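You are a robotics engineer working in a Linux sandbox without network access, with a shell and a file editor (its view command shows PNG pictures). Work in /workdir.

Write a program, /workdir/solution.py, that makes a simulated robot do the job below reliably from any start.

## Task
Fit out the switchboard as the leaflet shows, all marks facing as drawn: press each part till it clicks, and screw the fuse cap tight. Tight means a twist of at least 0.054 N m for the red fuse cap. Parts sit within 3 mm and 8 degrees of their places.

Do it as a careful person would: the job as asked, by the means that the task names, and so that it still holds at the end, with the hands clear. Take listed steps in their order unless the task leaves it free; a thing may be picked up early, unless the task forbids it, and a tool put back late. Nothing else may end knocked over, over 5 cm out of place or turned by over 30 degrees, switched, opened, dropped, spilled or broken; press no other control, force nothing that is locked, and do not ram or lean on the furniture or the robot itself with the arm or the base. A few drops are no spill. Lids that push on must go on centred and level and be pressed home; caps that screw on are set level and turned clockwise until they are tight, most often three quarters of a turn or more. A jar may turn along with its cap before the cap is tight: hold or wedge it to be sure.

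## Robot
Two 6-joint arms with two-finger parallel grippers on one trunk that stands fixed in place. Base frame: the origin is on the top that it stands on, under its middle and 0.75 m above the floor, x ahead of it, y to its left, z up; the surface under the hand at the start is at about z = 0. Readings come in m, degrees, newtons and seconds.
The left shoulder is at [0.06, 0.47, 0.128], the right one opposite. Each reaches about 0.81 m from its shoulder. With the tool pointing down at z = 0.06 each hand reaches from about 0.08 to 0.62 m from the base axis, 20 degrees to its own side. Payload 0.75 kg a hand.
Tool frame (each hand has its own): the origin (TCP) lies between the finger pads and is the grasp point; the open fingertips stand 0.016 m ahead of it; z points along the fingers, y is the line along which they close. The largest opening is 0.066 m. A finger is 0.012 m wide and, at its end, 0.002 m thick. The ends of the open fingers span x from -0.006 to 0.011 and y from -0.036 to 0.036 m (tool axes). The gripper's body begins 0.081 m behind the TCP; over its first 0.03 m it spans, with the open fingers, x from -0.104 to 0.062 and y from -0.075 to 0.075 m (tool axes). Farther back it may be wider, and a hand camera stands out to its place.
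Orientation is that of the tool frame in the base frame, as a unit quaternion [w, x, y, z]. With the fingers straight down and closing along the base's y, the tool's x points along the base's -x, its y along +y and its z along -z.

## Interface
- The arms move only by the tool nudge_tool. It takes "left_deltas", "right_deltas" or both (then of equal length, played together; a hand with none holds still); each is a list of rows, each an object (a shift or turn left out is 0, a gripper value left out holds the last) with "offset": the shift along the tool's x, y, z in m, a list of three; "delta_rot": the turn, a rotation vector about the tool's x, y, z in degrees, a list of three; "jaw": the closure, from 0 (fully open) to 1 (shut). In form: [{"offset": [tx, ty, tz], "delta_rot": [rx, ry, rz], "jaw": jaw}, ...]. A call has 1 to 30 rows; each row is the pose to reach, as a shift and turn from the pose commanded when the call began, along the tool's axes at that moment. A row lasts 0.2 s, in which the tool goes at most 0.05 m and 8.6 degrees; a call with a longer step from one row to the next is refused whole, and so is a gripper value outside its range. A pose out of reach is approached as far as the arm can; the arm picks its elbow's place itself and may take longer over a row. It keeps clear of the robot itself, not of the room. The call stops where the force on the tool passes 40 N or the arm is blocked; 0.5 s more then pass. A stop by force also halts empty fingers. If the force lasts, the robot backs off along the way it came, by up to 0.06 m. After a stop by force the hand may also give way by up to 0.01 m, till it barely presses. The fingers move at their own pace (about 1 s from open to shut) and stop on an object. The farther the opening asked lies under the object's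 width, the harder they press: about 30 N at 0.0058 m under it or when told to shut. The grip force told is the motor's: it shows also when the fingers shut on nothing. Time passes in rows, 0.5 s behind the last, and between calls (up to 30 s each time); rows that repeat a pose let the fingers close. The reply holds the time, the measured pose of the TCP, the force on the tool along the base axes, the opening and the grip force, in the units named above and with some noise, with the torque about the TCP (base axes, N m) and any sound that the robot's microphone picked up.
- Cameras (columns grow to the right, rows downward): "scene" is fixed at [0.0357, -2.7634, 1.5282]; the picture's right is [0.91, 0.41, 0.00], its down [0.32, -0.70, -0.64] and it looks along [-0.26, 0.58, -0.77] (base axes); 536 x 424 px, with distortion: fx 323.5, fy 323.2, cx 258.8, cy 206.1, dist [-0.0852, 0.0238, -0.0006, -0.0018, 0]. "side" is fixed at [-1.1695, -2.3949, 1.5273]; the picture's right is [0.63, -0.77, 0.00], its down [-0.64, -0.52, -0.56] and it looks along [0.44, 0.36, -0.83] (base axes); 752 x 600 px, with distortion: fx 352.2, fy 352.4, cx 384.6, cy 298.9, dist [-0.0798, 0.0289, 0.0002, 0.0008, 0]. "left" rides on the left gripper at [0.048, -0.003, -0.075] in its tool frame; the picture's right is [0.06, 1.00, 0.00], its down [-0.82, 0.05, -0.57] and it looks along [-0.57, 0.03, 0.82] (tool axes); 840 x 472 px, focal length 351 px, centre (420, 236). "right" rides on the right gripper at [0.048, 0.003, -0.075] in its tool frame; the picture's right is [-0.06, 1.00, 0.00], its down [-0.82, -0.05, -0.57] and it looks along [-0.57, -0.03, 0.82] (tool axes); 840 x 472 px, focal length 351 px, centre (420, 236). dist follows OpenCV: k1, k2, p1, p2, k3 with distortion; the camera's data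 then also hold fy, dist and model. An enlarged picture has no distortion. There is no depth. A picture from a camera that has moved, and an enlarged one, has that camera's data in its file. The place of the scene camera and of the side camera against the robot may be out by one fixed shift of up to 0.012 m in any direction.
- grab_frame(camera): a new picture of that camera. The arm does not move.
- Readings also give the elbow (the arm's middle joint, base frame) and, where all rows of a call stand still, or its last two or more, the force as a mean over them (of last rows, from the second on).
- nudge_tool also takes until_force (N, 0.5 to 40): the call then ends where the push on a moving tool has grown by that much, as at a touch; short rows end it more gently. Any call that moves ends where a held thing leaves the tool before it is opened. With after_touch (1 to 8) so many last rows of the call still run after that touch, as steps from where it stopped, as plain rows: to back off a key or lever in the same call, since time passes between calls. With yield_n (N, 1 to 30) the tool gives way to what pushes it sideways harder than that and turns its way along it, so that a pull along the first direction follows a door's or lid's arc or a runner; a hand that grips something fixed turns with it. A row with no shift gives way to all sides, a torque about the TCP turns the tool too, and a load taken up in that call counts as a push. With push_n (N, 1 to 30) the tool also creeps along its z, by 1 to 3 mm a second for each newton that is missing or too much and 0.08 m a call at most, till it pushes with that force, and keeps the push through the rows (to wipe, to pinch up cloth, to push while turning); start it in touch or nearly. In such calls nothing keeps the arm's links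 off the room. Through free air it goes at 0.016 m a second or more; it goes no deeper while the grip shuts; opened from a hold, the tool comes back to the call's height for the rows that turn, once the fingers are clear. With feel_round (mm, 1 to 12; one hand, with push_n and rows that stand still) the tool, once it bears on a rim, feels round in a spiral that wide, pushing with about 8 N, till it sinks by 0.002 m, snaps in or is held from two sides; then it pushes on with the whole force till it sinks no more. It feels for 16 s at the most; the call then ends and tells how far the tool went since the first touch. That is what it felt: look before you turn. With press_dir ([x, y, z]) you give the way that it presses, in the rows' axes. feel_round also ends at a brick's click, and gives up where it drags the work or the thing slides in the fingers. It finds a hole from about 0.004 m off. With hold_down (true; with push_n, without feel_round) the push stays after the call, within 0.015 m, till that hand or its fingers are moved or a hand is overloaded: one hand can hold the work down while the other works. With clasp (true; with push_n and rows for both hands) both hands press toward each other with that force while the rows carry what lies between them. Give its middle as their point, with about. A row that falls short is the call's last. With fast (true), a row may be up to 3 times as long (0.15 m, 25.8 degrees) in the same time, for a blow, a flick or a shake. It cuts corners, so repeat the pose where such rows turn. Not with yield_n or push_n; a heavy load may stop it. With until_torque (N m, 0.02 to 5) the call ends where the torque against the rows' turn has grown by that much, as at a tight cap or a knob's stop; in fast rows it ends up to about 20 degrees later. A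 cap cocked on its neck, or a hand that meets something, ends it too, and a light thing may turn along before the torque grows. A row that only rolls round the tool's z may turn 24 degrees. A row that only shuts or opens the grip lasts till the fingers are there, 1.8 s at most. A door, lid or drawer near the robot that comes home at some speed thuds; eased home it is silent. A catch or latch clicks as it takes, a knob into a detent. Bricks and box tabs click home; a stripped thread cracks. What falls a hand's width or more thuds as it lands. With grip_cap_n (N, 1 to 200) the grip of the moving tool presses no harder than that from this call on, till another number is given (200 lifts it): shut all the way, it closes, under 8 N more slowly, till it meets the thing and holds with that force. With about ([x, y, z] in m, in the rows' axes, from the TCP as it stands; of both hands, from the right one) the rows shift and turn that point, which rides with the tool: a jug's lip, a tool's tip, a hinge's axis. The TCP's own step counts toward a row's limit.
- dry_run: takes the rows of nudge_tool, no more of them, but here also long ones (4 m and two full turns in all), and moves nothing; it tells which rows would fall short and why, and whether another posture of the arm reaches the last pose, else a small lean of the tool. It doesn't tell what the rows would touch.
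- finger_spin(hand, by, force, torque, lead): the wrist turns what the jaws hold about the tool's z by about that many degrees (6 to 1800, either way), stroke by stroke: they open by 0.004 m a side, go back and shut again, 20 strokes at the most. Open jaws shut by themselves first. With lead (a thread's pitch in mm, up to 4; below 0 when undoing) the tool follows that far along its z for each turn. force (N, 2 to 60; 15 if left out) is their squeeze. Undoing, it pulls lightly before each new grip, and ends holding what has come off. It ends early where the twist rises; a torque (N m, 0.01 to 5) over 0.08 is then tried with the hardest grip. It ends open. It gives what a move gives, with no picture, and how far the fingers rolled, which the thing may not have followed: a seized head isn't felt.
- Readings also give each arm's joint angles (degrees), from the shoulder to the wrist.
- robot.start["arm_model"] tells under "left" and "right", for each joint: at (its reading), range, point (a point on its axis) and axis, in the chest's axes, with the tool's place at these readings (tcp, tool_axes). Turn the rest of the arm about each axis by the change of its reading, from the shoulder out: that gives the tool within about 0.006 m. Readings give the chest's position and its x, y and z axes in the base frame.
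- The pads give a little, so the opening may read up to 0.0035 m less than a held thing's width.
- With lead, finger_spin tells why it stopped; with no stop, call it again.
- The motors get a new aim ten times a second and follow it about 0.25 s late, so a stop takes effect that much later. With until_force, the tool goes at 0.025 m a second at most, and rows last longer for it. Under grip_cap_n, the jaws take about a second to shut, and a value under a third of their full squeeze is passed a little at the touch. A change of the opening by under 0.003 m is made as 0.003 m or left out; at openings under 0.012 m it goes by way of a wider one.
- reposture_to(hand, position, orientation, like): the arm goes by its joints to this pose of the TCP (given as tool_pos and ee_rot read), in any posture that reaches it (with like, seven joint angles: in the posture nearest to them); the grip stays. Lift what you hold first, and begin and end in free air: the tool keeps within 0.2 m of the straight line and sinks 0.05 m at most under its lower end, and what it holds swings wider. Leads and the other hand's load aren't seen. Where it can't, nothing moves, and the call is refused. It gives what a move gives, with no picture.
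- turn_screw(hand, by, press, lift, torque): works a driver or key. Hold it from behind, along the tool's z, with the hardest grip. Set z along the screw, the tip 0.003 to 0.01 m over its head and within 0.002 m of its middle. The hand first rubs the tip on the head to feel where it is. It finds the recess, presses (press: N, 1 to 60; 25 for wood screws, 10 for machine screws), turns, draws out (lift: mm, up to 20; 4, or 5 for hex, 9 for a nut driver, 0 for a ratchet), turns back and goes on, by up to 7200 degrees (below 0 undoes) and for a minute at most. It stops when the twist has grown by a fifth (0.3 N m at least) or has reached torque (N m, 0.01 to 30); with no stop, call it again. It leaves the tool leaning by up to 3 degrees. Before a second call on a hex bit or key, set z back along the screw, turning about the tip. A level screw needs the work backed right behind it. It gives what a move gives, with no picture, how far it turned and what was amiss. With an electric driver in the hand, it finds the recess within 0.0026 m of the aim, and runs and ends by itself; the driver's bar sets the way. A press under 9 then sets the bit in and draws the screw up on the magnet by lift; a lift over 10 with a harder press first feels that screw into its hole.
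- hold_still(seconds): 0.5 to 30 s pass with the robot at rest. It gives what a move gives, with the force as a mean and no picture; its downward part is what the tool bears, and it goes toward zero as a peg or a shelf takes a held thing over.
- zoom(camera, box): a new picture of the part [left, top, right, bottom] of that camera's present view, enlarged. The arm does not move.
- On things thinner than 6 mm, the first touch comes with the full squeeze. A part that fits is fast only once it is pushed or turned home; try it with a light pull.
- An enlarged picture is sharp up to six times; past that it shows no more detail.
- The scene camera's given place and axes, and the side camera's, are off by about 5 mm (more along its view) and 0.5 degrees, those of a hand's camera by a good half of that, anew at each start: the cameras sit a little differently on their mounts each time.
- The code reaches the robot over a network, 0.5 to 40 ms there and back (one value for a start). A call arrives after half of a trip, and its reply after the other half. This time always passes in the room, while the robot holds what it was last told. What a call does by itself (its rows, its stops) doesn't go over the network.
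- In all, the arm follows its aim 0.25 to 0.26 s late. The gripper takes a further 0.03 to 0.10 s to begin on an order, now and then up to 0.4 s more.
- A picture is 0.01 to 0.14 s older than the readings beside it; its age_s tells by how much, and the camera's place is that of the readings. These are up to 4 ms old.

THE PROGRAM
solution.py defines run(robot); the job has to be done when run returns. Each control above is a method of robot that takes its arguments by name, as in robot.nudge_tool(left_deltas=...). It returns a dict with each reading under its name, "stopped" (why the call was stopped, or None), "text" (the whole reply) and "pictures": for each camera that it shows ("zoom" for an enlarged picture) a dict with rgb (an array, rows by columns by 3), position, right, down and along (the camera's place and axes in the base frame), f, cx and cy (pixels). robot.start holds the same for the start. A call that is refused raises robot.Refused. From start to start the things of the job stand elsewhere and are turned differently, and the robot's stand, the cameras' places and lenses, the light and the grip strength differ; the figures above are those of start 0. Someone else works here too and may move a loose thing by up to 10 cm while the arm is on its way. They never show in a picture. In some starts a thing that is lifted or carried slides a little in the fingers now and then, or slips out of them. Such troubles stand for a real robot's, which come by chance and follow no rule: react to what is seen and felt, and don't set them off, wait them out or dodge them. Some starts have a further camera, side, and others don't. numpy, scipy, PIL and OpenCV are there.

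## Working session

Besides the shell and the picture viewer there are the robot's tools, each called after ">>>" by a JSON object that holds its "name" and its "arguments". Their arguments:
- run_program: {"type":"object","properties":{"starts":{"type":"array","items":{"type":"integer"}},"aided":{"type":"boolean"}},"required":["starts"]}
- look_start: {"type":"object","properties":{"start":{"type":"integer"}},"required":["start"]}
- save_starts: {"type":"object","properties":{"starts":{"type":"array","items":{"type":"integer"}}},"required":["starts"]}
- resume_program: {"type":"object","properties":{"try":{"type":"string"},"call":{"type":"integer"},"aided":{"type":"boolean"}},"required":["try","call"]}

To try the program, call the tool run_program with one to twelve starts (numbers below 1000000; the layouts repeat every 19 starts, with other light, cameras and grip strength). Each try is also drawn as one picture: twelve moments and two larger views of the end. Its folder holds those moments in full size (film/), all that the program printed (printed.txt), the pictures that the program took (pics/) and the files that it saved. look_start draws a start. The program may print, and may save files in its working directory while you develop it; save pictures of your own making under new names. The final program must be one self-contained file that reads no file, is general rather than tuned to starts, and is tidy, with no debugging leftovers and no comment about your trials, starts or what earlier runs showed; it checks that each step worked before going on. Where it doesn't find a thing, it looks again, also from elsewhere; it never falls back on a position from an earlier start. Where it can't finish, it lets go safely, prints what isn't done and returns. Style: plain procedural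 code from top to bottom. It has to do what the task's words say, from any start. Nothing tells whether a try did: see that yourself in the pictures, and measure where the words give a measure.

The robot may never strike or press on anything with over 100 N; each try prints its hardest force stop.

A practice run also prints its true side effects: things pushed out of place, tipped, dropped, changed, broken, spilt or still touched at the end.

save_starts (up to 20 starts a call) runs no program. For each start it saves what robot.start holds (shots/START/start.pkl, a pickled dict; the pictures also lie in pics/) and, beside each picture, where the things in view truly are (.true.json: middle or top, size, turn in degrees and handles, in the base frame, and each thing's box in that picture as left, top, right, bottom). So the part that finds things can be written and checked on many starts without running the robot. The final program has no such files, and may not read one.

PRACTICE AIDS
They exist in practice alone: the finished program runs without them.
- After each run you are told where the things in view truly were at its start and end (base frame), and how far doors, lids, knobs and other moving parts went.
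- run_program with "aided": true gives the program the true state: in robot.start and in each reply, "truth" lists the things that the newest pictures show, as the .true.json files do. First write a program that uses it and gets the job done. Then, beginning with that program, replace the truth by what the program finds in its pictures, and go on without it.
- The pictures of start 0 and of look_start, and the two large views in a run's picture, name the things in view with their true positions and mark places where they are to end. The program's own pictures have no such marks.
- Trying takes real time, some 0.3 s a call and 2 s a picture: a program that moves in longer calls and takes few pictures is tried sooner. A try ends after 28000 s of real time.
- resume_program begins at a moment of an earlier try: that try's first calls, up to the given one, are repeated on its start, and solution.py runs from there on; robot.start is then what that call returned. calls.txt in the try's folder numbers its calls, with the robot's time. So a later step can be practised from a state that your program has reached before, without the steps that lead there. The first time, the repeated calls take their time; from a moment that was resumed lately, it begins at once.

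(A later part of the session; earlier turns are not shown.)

>>> {"name": "resume_program", "arguments": {"try": "015_start3", "call": 686}}

```text
start 3: the program ran to its end; ended at 1645 s after 164 calls; force stops 0; side effects: none; picture: runs/016_start3/film.png
truly, at the start (base frame, m): ceramic fuse link middle [0.264, 0.285, 0.028], turned -90.0 degrees; white switch middle [0.354, -0.288, 0.023], turned -107.0 degrees; white switch middle [0.24, -0.046, 0.023], turned 179.0 degrees; white switch middle [0.511, -0.192, 0.023], turned -12.0 degrees; white switch middle [0.343, -0.124, 0.023], turned -130.0 degrees; white switch middle [0.408, -0.08, 0.023], turned -164.0 degrees; white switch middle [0.454, -0.136, 0.023], turned 19.0 degrees; fan regulator middle [0.455, 0.123, 0.032], turned -90.0 degrees; black fuse holder middle [0.381, -0.176, 0.023], turned 89.0 degrees; green bell push middle [0.287, -0.274, 0.023], turned 97.0 degrees; blue charging port middle [0.505, -0.272, 0.023], turned 95.0 degrees; red switch middle [0.332, -0.055, 0.023], turned 1.0 degrees; three-pin outlet middle [0.465, 0.001, 0.027], turned 179.0 degrees; gold cover frame middle [0.394, 0.395, 0.03], turned -90.0 degrees; blue regulator knob middle [0.193, 0.181, 0.014], turned 39.0 degrees; teak switchboard case middle [0.334, 0.11, 0.034], turned -90.0 degrees
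truly, at the end (base frame, m): white switch middle [0.375, 0.075, 0.055], turned -90.0 degrees; white switch middle [0.375, 0.12, 0.055], turned -90.0 degrees; white switch middle [0.375, 0.143, 0.055], turned -90.0 degrees; white switch middle [0.375, 0.165, 0.055], turned -90.0 degrees; white switch middle [0.375, 0.098, 0.055], turned -90.0 degrees; white switch middle [0.375, 0.188, 0.055], turned -90.0 degrees; fan regulator middle [0.374, 0.041, 0.058], turned -90.0 degrees; black fuse holder middle [0.297, 0.166, 0.057], turned -90.0 degrees; grey blank middle [0.297, 0.143, 0.053], turned -90.0 degrees; green bell push middle [0.297, 0.12, 0.054], turned -90.0 degrees; blue charging port middle [0.297, 0.098, 0.053], turned -90.0 degrees; red switch middle [0.297, 0.075, 0.055], turned -90.0 degrees; three-pin outlet middle [0.296, 0.041, 0.053], turned -90.0 degrees; gold cover frame middle [0.336, 0.109, 0.06], turned -90.0 degrees; red fuse cap middle [0.297, 0.166, 0.083], turned -102.0 degrees; blue regulator knob middle [0.374, 0.041, 0.076], turned -92.0 degrees
```

```bash
cd /workdir; cut -c1-230 runs/016_start3/notes.txt
```

```text
687 1298 case [ 1.6 -0.7  0.2  0.1  0.  -0.1] 0.62 #0
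687 1298 checkpoint step_cover
687 1298 plan cover left 32 46.00 8.05 True [ 59.5 285.   29.7]
690 1307 review cover 0.60 0 0.66 #4
693 1312 at grasp [-0.6  0.1 -0.1 -0.  -0.2  0.1]
694 1313 gripped 30.80 32.10
697 1318 in hand [-1.2 -0.1 -0.  -0.3  0.3 -0.1] 0.57 #12
698 1318 case [ 1.4 -0.9  0.1  0.1  0.   0.1] 0.57 #14
704 1326 hover [-0.2  0.   6.   0.   0.1 -0. ] [ 0.9 -0.3 -0.8] [-53.1  23.4  83.9   2.3  74.4  36.8]
705 1328 down [-0.4 -0.3 -0.4  0.1  0.1 -0. ] [-0.2  0.1 -1.7]
706 1328 cover #23
707 1330 down [-0.2 -0.4 -1.6 -0.  -0.   0. ] [ 0.2  0.7 -2.1]
708 1330 cover #26
711 1333 released #30
714 1339 pressed 0 5 [ 2.8 -1.8  1.3 -0.9 -0.6  0.2] [-1.1  2.3  4.2]
715 1342 pressed 0 15 [ 3.1 -2.   1.3 -1.4 -1.1  0.2] [-2.4  2.2 16.4]
716 1345    !! nudge_tool None ['heard: snap']
716 1345 pressed 0 28 [ 2.9 -1.5  0.2 -1.7 -1.3  0.2] [-6.   8.7 29.5]
722 1356 pressed 70 5 [ 1.6 -0.   0.2 -0.6 -0.9  0.1] [-1.5 -0.9  3. ]
723 1359 pressed 70 15 [ 1.7  0.1  0.3 -1.  -1.2 -0.1] [-2.1  2.1 15. ]
724 1362 pressed 70 28 [ 2.1  0.   0.3 -1.2 -1.5 -0.1] [-6.3  6.4 29.2]
730 1372 pressed -70 5 [ 1.9 -1.1  0.1 -1.  -0.7  0. ] [0.  0.8 4.8]
731 1375 pressed -70 15 [ 1.9 -1.   0.2 -1.4 -0.9  0. ] [-2.   2.9 18.1]
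732 1378 pressed -70 28 [ 1.9 -0.9  0.3 -2.1 -1.4  0.1] [-5.7  8.3 29.5]
736 1382 cover end #56
736 1382 checkpoint step_link
736 1382 plan fuse link left 6 20.00 0.00 True [-71.  174.8  28. ]
738 1394 review fuse link 2.06 68.20 0.54 #59
741 1408 at grasp [-0.4  0.2 -0.5 -0.2  0.2 -0.1]
742 1409 gripped 5.00 32.10
745 1414 in hand [ 1.2 -0.3 -3.3  0.3 -1.4  0.2] 0.58 #67
746 1414 case [ 1.5 -1.7 -0.3  0.1  0.1 -0. ] 0.57 #69
750 1419 hover [ 0.4 -0.2 18.9  0.1 -0.2 -0.1] [1.3 0.1 0.7] [-53.1  11.5  97.8   3.6  73.8   5.9]
751 1422 down [ 2.  -2.7 18.  -1.2 -1.1 -0.1] [-0.4 -0.2 10.7]
752 1424 pushed 3 [ 0.6 -1.3  7.4 -0.7 -0.7 -0.2] [-0.2 -0.9  1.5]
753 1427 pushed 6 [ 0.6 -1.1  0.  -0.7 -0.7 -0.3] [-1.2  2.1  5.9]
754 1427 link in #78
759 1431 link #84
759 1431 checkpoint step_cap
759 1431 plan fuse cap left 20 34.00 29.40 False [-126.6  180.6   21.9]
761 1437 review fuse cap 75.77 134.10 0.44 #87
761 1437 plan fuse cap left 20 34.00 24.22 False [-126.3  180.4   22. ]
763 1443 review fuse cap 75.61 135.57 0.54 #90
763 1443 plan fuse cap left 20 34.00 29.40 False [-126.4  180.7   22.1]
765 1450 review fuse cap 75.74 138.93 0.47 #93
765 1450 plan fuse cap left 20 34.00 24.38 False [-126.5  180.    22.1]
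767 1456 review fuse cap 2.09 134.03 0.54 #96
771 1469 at grasp [-0.7 -0.  -0.4 -0.1 -0.2 -0. ]
772 1470 gripped 18.50 32.10
775 1477 in hand [ 1.9 -0.1 -0.6  0.2 -2.5  0.5] 0.42 #105
777 1480 set down [0.6 1.2 0.2 0.2 0.1 0.2] [1.0, 1.4, 7.7] 18.50
779 1483 plan fuse cap left 20 34.00 17.35 False [-215.  140.   10.]
781 1488 review fuse cap 74.50 146.48 0.59 #112
781 1488 plan fuse cap left 20 34.00 17.56 False [-217.   140.3    9.8]
783 1495 review fuse cap 73.83 132.12 0.50 #115
783 1495 plan fuse cap left 20 34.00 17.86 False [-213.9  141.6    9.7]
785 1502 review fuse cap 73.66 137.41 0.55 #118
785 1502 plan fuse cap left 20 34.00 17.57 False [-217.   140.4    9.8]
787 1510 review fuse cap 73.71 132.21 0.50 #121
790 1520 at grasp [ 0.9 -0.7  0.4  0.1 -0.1 -0.2]
791 1522 gripped 18.50 31.60
794 1528 in hand [-1.8  0.1  0.6  0.1  1.9 -0.9] 0.55 #129
795 1531 set down [ 0.3  1.   0.3  0.2 -0.1  0.3] [0.8, 2.6, -0.7] 18.50
797 1534 plan fuse cap left 20 34.00 0.00 True [-215.  140.   12.]
799 1538 review fuse cap 0.96 151.43 0.54 #135
802 1544 at grasp [-0.9  0.3 -0.  -0.1 -0.1  0.1]
803 1544 gripped 18.40 31.80
806 1549 in hand [ 0.3 -0.1  0.7  0.4  2.3 -0.5] 0.40 #143
807 1549 case [ 1.5 -1.6 -0.3  0.1  0.1 -0.1] 0.57 #145
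810 1553 hover [ 0.4 -0.3 24.8 -0.1 -0.1 -0.1] [ 1.4 -0.9 -1.1] [-52.8   8.3 101.1   2.9  69.5   7.4]
811 1555 down [-0.3  1.1 11.3  0.1 -0.  -0.1] [-1.9  2.  -0.6]
812 1557 down [ 0.2  0.   3.6 -0.1 -0.  -0.1] [ 0.1 -0.5 -0.5]
813 1560 pushed [ 0.8 -0.7  2.2 -0.4 -0.4 -0.2] [-1.1  0.5  4.8]
814 1560 cap on #153
815 1577    !! nudge_tool None ['the left tool went since the first touch: [0.0002, 0.0024, 0.0001]']
815 1577 felt [ 0.6  1.4  2.5 -2.5 -0.  -1.9] [-9.4 -2.5 11.4]
816 1577 cap felt #156
816 1577 checkpoint before spin
817 1590    !! finger_spin the twist at the wrist rose to the torque asked for ['fingers rolled: 21.0', 'strokes: 2', 'stopped: the twist at the wrist rose to the torque asked for']
817 1590 spun [ -0.7  -1.1   0.7   0.4  -0.8 -22. ] [ 0.5 -1.1  0.3] 30.10 
818 1590 cap spun #159
823 1595 cap #165
823 1595 checkpoint step_knob
823 1595 plan knob left 28 42.00 1.55 True [-141.5   70.7   15.2]
825 1601 review knob 1.62 232.67 0.77 #168
828 1608 at grasp [-0.7  0.4 -0.3 -0.1 -0.2 -0.2]
829 1609 gripped 26.60 32.00
833 1620 in hand [ 0.1 -0.1  1.5 -0.1  5.8  0.8] 0.67 #177
834 1620 case [ 2.1 -1.   0.   0.1  0.1 -0.2] 0.51 #179
840 1628 hover [ 0.1  0.1 12.3  0.  -0.   0. ] [ 0.8 -0.8 -0.4] [-56.2  39.3  55.1   8.5  86.9 -87.9]
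841 1630 down [ 0.1  0.3  4.6 -0.1 -0.2 -0.1] [-1.7  1.3 -1.3]
842 1632 pushed 6 [-0.1 -0.   0.4 -0.4 -0.5 -0.3] [-0.2  0.6  6.3]
843 1635 pushed 12 [-0.1  0.1  0.2 -0.7 -0.8 -0.3] [-1.2 -0.6 14. ]
844 1637    !! nudge_tool None ['heard: snap']
844 1637 pushed 18 [ 0.3  0.5 -1.3 -1.1 -1.2 -0.3] [-3.4  3.7 20.5]
845 1640 pushed 25 [ 0.7  0.7 -4.  -1.4 -1.5 -0.4] [-6.3  5.8 27. ]
850 1645 knob #196
```

```bash
cd /workdir && python3 dev/show.py 016_start3 23 30 56 59 67 78 84 87 105 112 143 153 156 159 165 177 196 179; cat runs/016_start3/printed.txt | head; ls runs/016_start3
```

```text
calls.txt
film
film.png
log.pkl
notes.txt
pics
printed.txt
solution.py
state_687.pkl
state_736.pkl
state_759.pkl
state_816.pkl
state_823.pkl
```

View /workdir/v/a.jpg

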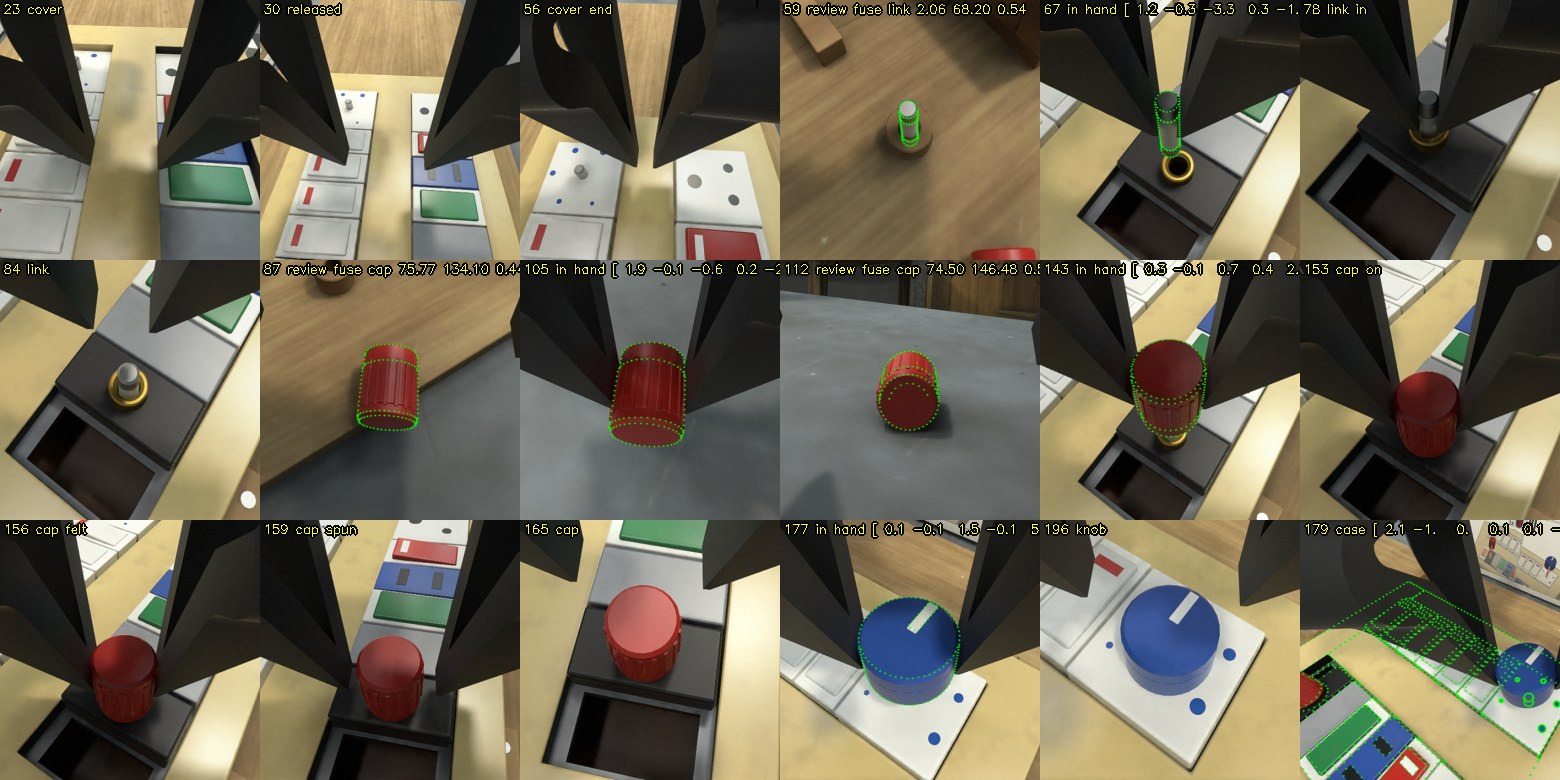

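```bash
cd /workdir && wc -l src/*.py dev/*.py && cat mk.sh
```

```text
    76 src/1_geometry.py
   105 src/2_shapes.py
   145 src/3_arms.py
   193 src/4_vision.py
   209 src/5_motion.py
   278 src/6_finding.py
   136 src/7_handling.py
   175 src/8_job.py
    77 dev/base0.py
    22 dev/e1.py
    28 dev/e2.py
    29 dev/e3.py
    20 dev/e4.py
    24 dev/e5.py
    14 dev/e6.py
    19 dev/hist.py
    40 dev/lab.py
    28 dev/log.py
     9 dev/off.py
    14 dev/pfit.py
    22 dev/show.py
    15 dev/t1.py
    10 dev/t10.py
    12 dev/t11.py
    26 dev/t12.py
    21 dev/t13.py
    27 dev/t14.py
    15 dev/t15.py
    14 dev/t16.py
    12 dev/t17.py
     8 dev/t18.py
    24 dev/t19.py
    27 dev/t2.py
    30 dev/t20.py
    15 dev/t21.py
    14 dev/t22.py
     9 dev/t23.py
     6 dev/t24.py
    28 dev/t3.py
    20 dev/t4.py
    19 dev/t5.py
     8 dev/t6.py
    10 dev/t7.py
    14 dev/t8.py
    14 dev/t9.py
   119 dev/vis0.py
    12 dev/x1.py
    49 dev/x2.py
    22 dev/x3.py
    14 dev/x4.py
    14 dev/x5.py
   101 dev/x6.py
  2392 total
#!/bin/bash
cat "$@" > /workdir/solution.py
```

```bash
cd /workdir && cat src/1_geometry.py src/2_shapes.py src/3_arms.py
```

```text
"""Fits out the switchboard: modules, cover, fuse link, fuse cap and knob.

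Lengths are in mm and angles in degrees. Poses are 4 x 4 matrices in the job frame: its origin
is on the table under the middle of the case, x points away from the robot, y to its left, z up.
Each arm is calibrated against the case, and every part is measured in the hand cameras.
"""
from types import SimpleNamespace as Record

import cv2
import numpy as np
from scipy.optimize import least_squares
from scipy.spatial.transform import Rotation

X, Y, Z = 0, 1, 2
UP = np.array([0.0, 0.0, 1.0])
job = Record()


# ---------------------------------------------------------------- geometry

def rot(axis, angle):
    """Turn about a coordinate axis; angle may be an array."""
    a = np.radians(angle)
    i, j = (axis + 1) % 3, (axis + 2) % 3
    T = np.tile(np.eye(4), np.shape(a) + (1, 1))
    T[..., i, i] = T[..., j, j] = np.cos(a)
    T[..., j, i] = np.sin(a)
    T[..., i, j] = -np.sin(a)
    return T


def shift(x=0.0, y=0.0, z=0.0):
    p = np.stack(np.broadcast_arrays(x, y, z), -1)
    T = np.tile(np.eye(4), p.shape[:-1] + (1, 1))
    T[..., :3, 3] = p
    return T


def inverse(T):
    return np.linalg.inv(T)


def apply(T, points):
    return points @ np.swapaxes(T[..., :3, :3], -1, -2) + T[..., None, :3, 3]


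def unit(v):
    return v / (length(v)[..., None] + 1e-12)


def length(v):
    return np.linalg.norm(v, axis=-1)


def angle_between(a, b):
    return np.degrees(np.arccos(np.clip((unit(a) * unit(b)).sum(-1), -1, 1)))


def moved(T, step):
    """T shifted by step[:3] and turned about its own origin by the rotation vector step[3:]."""
    T = T.copy()
    T[:3, :3] = Rotation.from_rotvec(np.radians(step[3:])).as_matrix() @ T[:3, :3]
    T[:3, 3] += step[:3]
    return T


def difference(A, B):
    """The step that leads from B to A."""
    turn = Rotation.from_matrix(A[..., :3, :3] @ np.swapaxes(B[..., :3, :3], -1, -2))
    return np.concatenate([A[..., :3, 3] - B[..., :3, 3], np.degrees(turn.as_rotvec())], -1)


def grid(*ranges):
    return [g.ravel() for g in np.meshgrid(*ranges, indexing="ij")]


# ---------------------------------------------------------------- shapes of the things

PAINTS = {  # a stretch in (log R/G, log G/B), its width, and the range of brightness
    "white": ((-0.04, -0.04), (0.1, 0.17), 0.05, 95, 255), "grey": ((-0.04, -0.04), (0.1, 0.17), 0.05, 70, 205),
    "dark": ((-0.03, -0.04), (0.1, 0.18), 0.06, 0, 110), "black": ((-0.03, -0.04), (0.1, 0.2), 0.06, 0, 75),
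    "table": ((-0.07, -0.05), (0.04, 0.09), 0.04, 70, 160), "wood": ((0.12, 0.26), (0.23, 0.42), 0.04, 30, 230),
    "brass": ((0.13, 0.55), (0.27, 0.92), 0.08, 0, 255), "gold": ((0.0, 0.06), (0.1, 0.4), 0.04, 100, 255),
    "orange": ((0.42, 0.33), (0.8, 0.85), 0.09, 0, 255), "red": ((0.45, 0.02), (1.15, 0.32), 0.14, 0, 255),
    "metal": ((-0.04, -0.04), (0.2, 0.35), 0.06, 40, 255),
    "green": ((-0.25, 0.25), (-0.7, 0.45), 0.1, 0, 255), "blue": ((-0.06, -0.25), (-0.5, -0.6), 0.08, 0, 255)}


def prism(outline, z0, z1, paint, pose=np.eye(4), fillet=0.0, smooth=False):
    return Record(outline=np.array(outline, float), z0=z0, z1=z1, paint=paint, pose=pose,
                  fillet=fillet, smooth=smooth)


def block(sx, sy, z0, z1, paint, at=(0, 0), **options):
    corners = np.array([[-1, -1], [1, -1], [1, 1], [-1, 1]])
    return prism(corners * [sx / 2, sy / 2] + at, z0, z1, paint, **options)


def disc(diameter, z0, z1, paint, at=(0, 0), **options):
    a = np.arange(20) * np.pi / 10
    return prism(np.c_[np.cos(a), np.sin(a)] * diameter / 2 + at, z0, z1, paint, smooth=True, **options)


def make_shape(solids, spacing=1.5):
    """Bounding planes of convex solids, and points along their edges with the normals on both sides."""
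    rows = []
    for s in solids:
        V = np.c_[s.outline, np.zeros(len(s.outline))]
        N = unit(np.cross(np.roll(V, -1, 0) - V, UP))
        R, low, high = s.pose[:3, :3], s.z0 * UP, s.z1 * UP
        normals = np.vstack([N, UP, -UP]) @ R.T
        s.hull = np.c_[normals, np.r_[(N * V).sum(1), s.z1, -s.z0] + normals @ s.pose[:3, 3]]
        s.corners = apply(s.pose, np.vstack([V + low, V + high]))
        s.level = s.corners[:, 2].max()
        for i, (a, b) in enumerate(zip(V, np.roll(V, -1, 0))):
            edges = [(a + high, b + high, N[i], UP, False)]
            if s.z1 - s.z0 > 0.6:
                edges += [(a + low, b + low, N[i], -UP, False), (a + low, a + high, N[i - 1], N[i], s.smooth)]
            for p, q, n1, n2, smooth in edges:
                count = max(1, round(length(q - p) / spacing))
                for point in apply(s.pose, p + np.outer(np.arange(count) + 0.5, q - p) / count):
                    rows.append(np.r_[point, R @ unit(q - p), R @ n1, R @ n2, smooth, 0 if smooth else s.fillet])
    rows, corners = np.array(rows), np.vstack([s.corners for s in solids])
    return Record(points=rows[:, :3], along=rows[:, 3:6], normal1=rows[:, 6:9], normal2=rows[:, 9:12],
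                  smooth=rows[:, 12] > 0, fillet=rows[:, 13], solids=solids, corners=corners,
                  middle=(corners.min(0) + corners.max(0)) / 2)


CASE_TOP, BOARD_TOP = 56.0, 12.0
CASE = shift(z=CASE_TOP)
SLOT_Y = [79.1 - 22.6 * i for i in range(6)] + [-67.8]
ROW_X = 39.0
CASE_SHAPE = make_shape(
    [block(160, 236, -0.5, 0, "grey")]
    + [block(36.6, 19.6 if y > -60 else 42.2, 0, 0.1, "dark", (x, y)) for x in (-ROW_X, ROW_X) for y in SLOT_Y]
    + [disc(8, 0, 0.3, "white", (0, y)) for y in (-106, 106)], spacing=5)


def housing(width, paint):
    """A module: face slab above z = 0, body and foot below; its mark is toward +x."""
    return [block(45, width, 0, 12, paint, fillet=0.5), block(36, width - 2.6, -16, 0, "dark", fillet=0.4),
            block(33, width - 5.6, -18, -16, "dark", fillet=0.3)]


def rocker(paint, mark):
    tilt = shift(z=14.2) @ rot(Y, -4)
    return [block(35, 17, -3.5, 0, paint, pose=tilt, fillet=0.9), block(4, 11, 0, 0.2, mark, (12, 0), pose=tilt)]


def make_kind(family, solids, symmetry=1):
    """Symmetry counts the turns about z that leave the part the same; 0 stands for any turn."""
    return Record(family=family, shape=make_shape(solids, 6 if family == "cover" else 1.5), symmetry=symmetry)


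NARROW, WIDE = 21.6, 44.2
KINDS = {
    "white switch": make_kind("narrow", housing(NARROW, "white") + rocker("white", "red")),
    "red switch": make_kind("narrow", housing(NARROW, "white") + rocker("red", "white")),
    "lamp": make_kind("narrow", housing(NARROW, "white") + [block(26, 13, 12, 13.5, "orange", fillet=0.7)], 2),
    "bell push": make_kind("narrow", housing(NARROW, "white") + [block(35, 17, 12, 14, "green", fillet=0.9)], 2),
    "blank": make_kind("narrow", housing(NARROW, "grey"), 2),
    "charging port": make_kind("narrow", housing(NARROW, "blue")
                               + [block(5, 13, 12, 12.2, "dark", (x, 0)) for x in (-9, 9)], 2),
    "fuse holder": make_kind("narrow", housing(NARROW, "black") + [disc(12.4, 12, 19, "brass")], 2),
    "outlet": make_kind("wide", housing(WIDE, "white") + [
        disc(d, 12, 12.2, "dark", at) for d, at in ((8.4, (11.4, 0)), (6, (-9.7, 9.5)), (6, (-9.7, -9.5)))]),
    "regulator": make_kind("wide", housing(WIDE, "white") + [disc(6, 12, 21, "grey", fillet=1)] + [
        disc(2.2 + 0.6 * i, 12, 12.2, "blue", 18.5 * rot(Z, 120 - 60 * i)[:2, 0]) for i in range(5)]),
    "knob": make_kind("knob", [disc(28, 0, 16, "blue", fillet=0.8), block(11, 3.2, 16, 16.2, "white", (7, 0)),
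                               disc(6.5, -0.1, 0, "black")]),
    "fuse cap": make_kind("cap", [disc(19.2, 0, 24, "red", fillet=0.6), disc(20, 6, 22.5, "red"),
                                  disc(13, -0.1, 0, "red")], 0),
    "fuse link": make_kind("link", [disc(6, -16, -10, "metal", fillet=0.6), disc(5.8, -10, 10, "white"),
                                    disc(6, 10, 16, "metal", fillet=0.6)], 0),
    "link in its stand": make_kind("stand", [disc(17, -16, -4, "wood", fillet=0.4), disc(7.6, -4, -3.9, "black"),
                                             disc(5.8, -4, 10, "white"), disc(6, 10, 16, "metal", fillet=0.6)], 0),
    "cover": make_kind("cover", [block(x, y, 0, 8, "gold", at, fillet=0.4) for x, y, at in (
        (32, 182, (0, 0)), (18, 182, (71, 0)), (18, 182, (-71, 0)), (160, 27, (0, 104.5)), (160, 27, (0, -104.5)))], 2),
}


# ---------------------------------------------------------------- arms

UPPER_ARM, FOREARM, HAND, ELBOW_BEND = 305.94, 300.0, 199.6, 11.31
JOINT_LOW = np.array([-150, -80, 16, -160, 14, -168])
JOINT_HIGH = np.array([150, 66, 165, 160, 116, 168])
FRICTION = np.array([0.2, 0.55, 0.45, 0.1, 0.15, 0.2])
OPEN = 66.0
GRIP_POINT = shift(3, 0, 12)
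DOWN = rot(Y, 180)


def make_arm(name, side):
    picture = job.robot.start["pictures"][name]
    camera = np.eye(4)
    camera[:3] = np.c_[picture["right"], picture["down"], picture["along"], np.multiply(picture["position"], 1000)]
    arm = Record(name=name, side=side, shoulder=np.array([60, 470 * side, 128.0]), sights=[], held=None,
                 focal=picture["f"], centre=np.array([picture["cx"], picture["cy"]]) - 0.5,
                 size=np.array(picture["rgb"].shape[1::-1]), command=None)
    read_arm(arm, job.robot.start)
    arm.nominal_mount = inverse(arm.reading) @ camera
    set_calibration(arm, np.zeros(17))
    return arm


def set_calibration(arm, p):
    """Joint offsets, the place of the robot's base in the job frame, and the camera's seat."""
    arm.calibration, arm.offset = p, p[:6]
    arm.base = moved(shift(-334, -35), np.r_[p[6:11], 0])
    arm.mount = moved(arm.nominal_mount, p[11:])


def links(arm, q):
    """Frames of upper arm, forearm, wrist and tool in the robot's base frame."""
    q = np.moveaxis(q, -1, 0)
    upper = shift(*arm.shoulder) @ rot(Z, q[0]) @ rot(Y, q[1] + ELBOW_BEND)
    fore = upper @ shift(z=UPPER_ARM) @ rot(Y, q[2] - ELBOW_BEND)
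    wrist = fore @ shift(z=FOREARM) @ rot(Z, q[3]) @ rot(Y, q[4])
    return upper, fore, wrist, wrist @ rot(Z, q[5]) @ shift(z=HAND)


def solve_links(arm, T):
    """Joint angles, elbow up, for a tool pose in the robot's base frame; NaN where out of reach."""
    w = T[..., :3, 3] - HAND * T[..., :3, 2] - arm.shoulder
    d = length(w)
    slope = np.degrees(np.arctan2(length(w[..., :2]), w[..., 2]))
    with np.errstate(invalid="ignore"):
        upper = slope - np.degrees(np.arccos((UPPER_ARM ** 2 + d * d - FOREARM ** 2) / (2 * UPPER_ARM * d)))
        fore = slope + np.degrees(np.arccos((FOREARM ** 2 + d * d - UPPER_ARM ** 2) / (2 * FOREARM * d)))
    heading = np.degrees(np.arctan2(w[..., 1], w[..., 0]))
    M = rot(Y, -fore) @ rot(Z, -heading) @ T
    wrist = np.degrees([np.arctan2(M[..., 1, 2], M[..., 0, 2]), np.arccos(np.clip(M[..., 2, 2], -1, 1)),
                        np.arctan2(M[..., 2, 1], -M[..., 2, 0])])
    return np.stack([heading, upper - ELBOW_BEND, fore - upper + ELBOW_BEND, *wrist], -1)


def tool_pose(arm, q=None):
    return arm.base @ links(arm, (arm.q if q is None else q) + arm.offset)[3]


def joints_for(arm, T):
    return solve_links(arm, inverse(arm.base) @ T) - arm.offset


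def in_range(q):
    return ((q > JOINT_LOW) & (q < JOINT_HIGH)).all(-1)


def sag(arm, q):
    """How far the soft joints give way under the arm's own weight."""
    upper, fore, wrist, tool = links(arm, q + arm.offset)
    hand = apply(tool, np.array([[-10.0, 0, -125]]))[..., 0, :]

    def lever(frame, axis, point):
        return (np.cross(point - frame[..., :3, 3], -UP * 0.00981 * 0.75) * axis).sum(-1)

    elbow, centre = fore[..., :3, 3], wrist[..., :3, 3]
    across = upper[..., :3, 1]
    torque = [0 * q[..., 0],
              lever(upper, across, hand) + lever(upper, across, 0.4 * elbow + 0.6 * centre)
              + 0.7 * lever(upper, across, elbow),
              lever(fore, across, hand) + 0.6 * lever(fore, across, centre),
              lever(wrist, fore[..., :3, 2], hand), lever(wrist, wrist[..., :3, 1], hand), 0 * q[..., 0]]
    return np.stack(torque, -1) * [0, 0.15, 0.15, 0.8, 0.45, 0]


def read_arm(arm, reply):
    w, x, y, z = reply[arm.name + "_ee_rot"]
    arm.reading = shift(*np.multiply(reply[arm.name + "_tool_pos"], 1000))
    arm.reading[:3, :3] = Rotation.from_quat([x, y, z, w]).as_matrix()
    arm.q = solve_links(arm, arm.reading)
    arm.width = reply[arm.name + "_gripper_width"] * 1000
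    arm.force = np.array(reply[arm.name + "_ft_force"])


def act(control, **arguments):
    reply = getattr(job.robot, control)(**arguments)
    for arm in job.arms:
        read_arm(arm, reply)
    return reply


def row(step, width=None):
    """One row for nudge_tool from a step in the tool's axes."""
    d = difference(step, np.eye(4))
    jaw = {} if width is None else {"jaw": float(np.clip(1 - width / OPEN, 0, 1))}
    return {"offset": (d[:3] / 1000).tolist(), "delta_rot": d[3:].tolist(), **jaw}


def anchor(arm, q):
    """Commands an absolute pose, so that the relative rows start from a known one."""
    command = links(arm, q - sag(arm, q))[3]
    x, y, z, w = Rotation.from_matrix(command[:3, :3]).as_quat().tolist()
    act("reposture_to", hand=arm.name, position=(command[:3, 3] / 1000).tolist(), orientation=[w, x, y, z])
    arm.command = command


def send(arm, aims, width=None, **options):
    """Plays joint aims as rows. Tells whether all of them ran."""
    commands = links(arm, aims)[3]
    for i in range(0, len(commands), 30):
        chunk = commands[i:i + 30]
        rows = [row(step, width) for step in inverse(arm.command) @ chunk]
        reply = act("nudge_tool", **{arm.name + "_deltas": rows}, **options)
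        arm.command = chunk[-1]
        if reply["stopped"]:
            arm.command = None
            return False
    return True


def follow(arm, path, speed=200.0, width=None):
    """Runs along a dense path of joint angles, easing in and out, against sag and friction."""
    tools = links(arm, path)[3]
    steps = difference(tools[1:], tools[:-1])
    cost = np.maximum(length(steps[:, :3]) / (0.2 * speed), length(steps[:, 3:]) / 7.2)
    clock = np.r_[0, np.cumsum(np.maximum(cost, abs(np.diff(path, axis=0)).max(1) / 10) + 1e-9)]
    count = int(clock[-1]) + 3
    pace = np.minimum(1, np.minimum(np.arange(count) + 1, np.arange(count, 0, -1) - 0.4) / 2)
    ticks = np.r_[0, np.cumsum(pace)] / pace.sum() * clock[-1]
    q = np.column_stack([np.interp(ticks, clock, joint) for joint in path.T])
    drag = FRICTION * np.tanh(np.diff(q, axis=0) / 0.03)
    aims = q[1:] - sag(arm, q[1:])
    return send(arm, np.vstack([aims + drag, aims[-1] + drag[-1], aims[-1]]), width)
```

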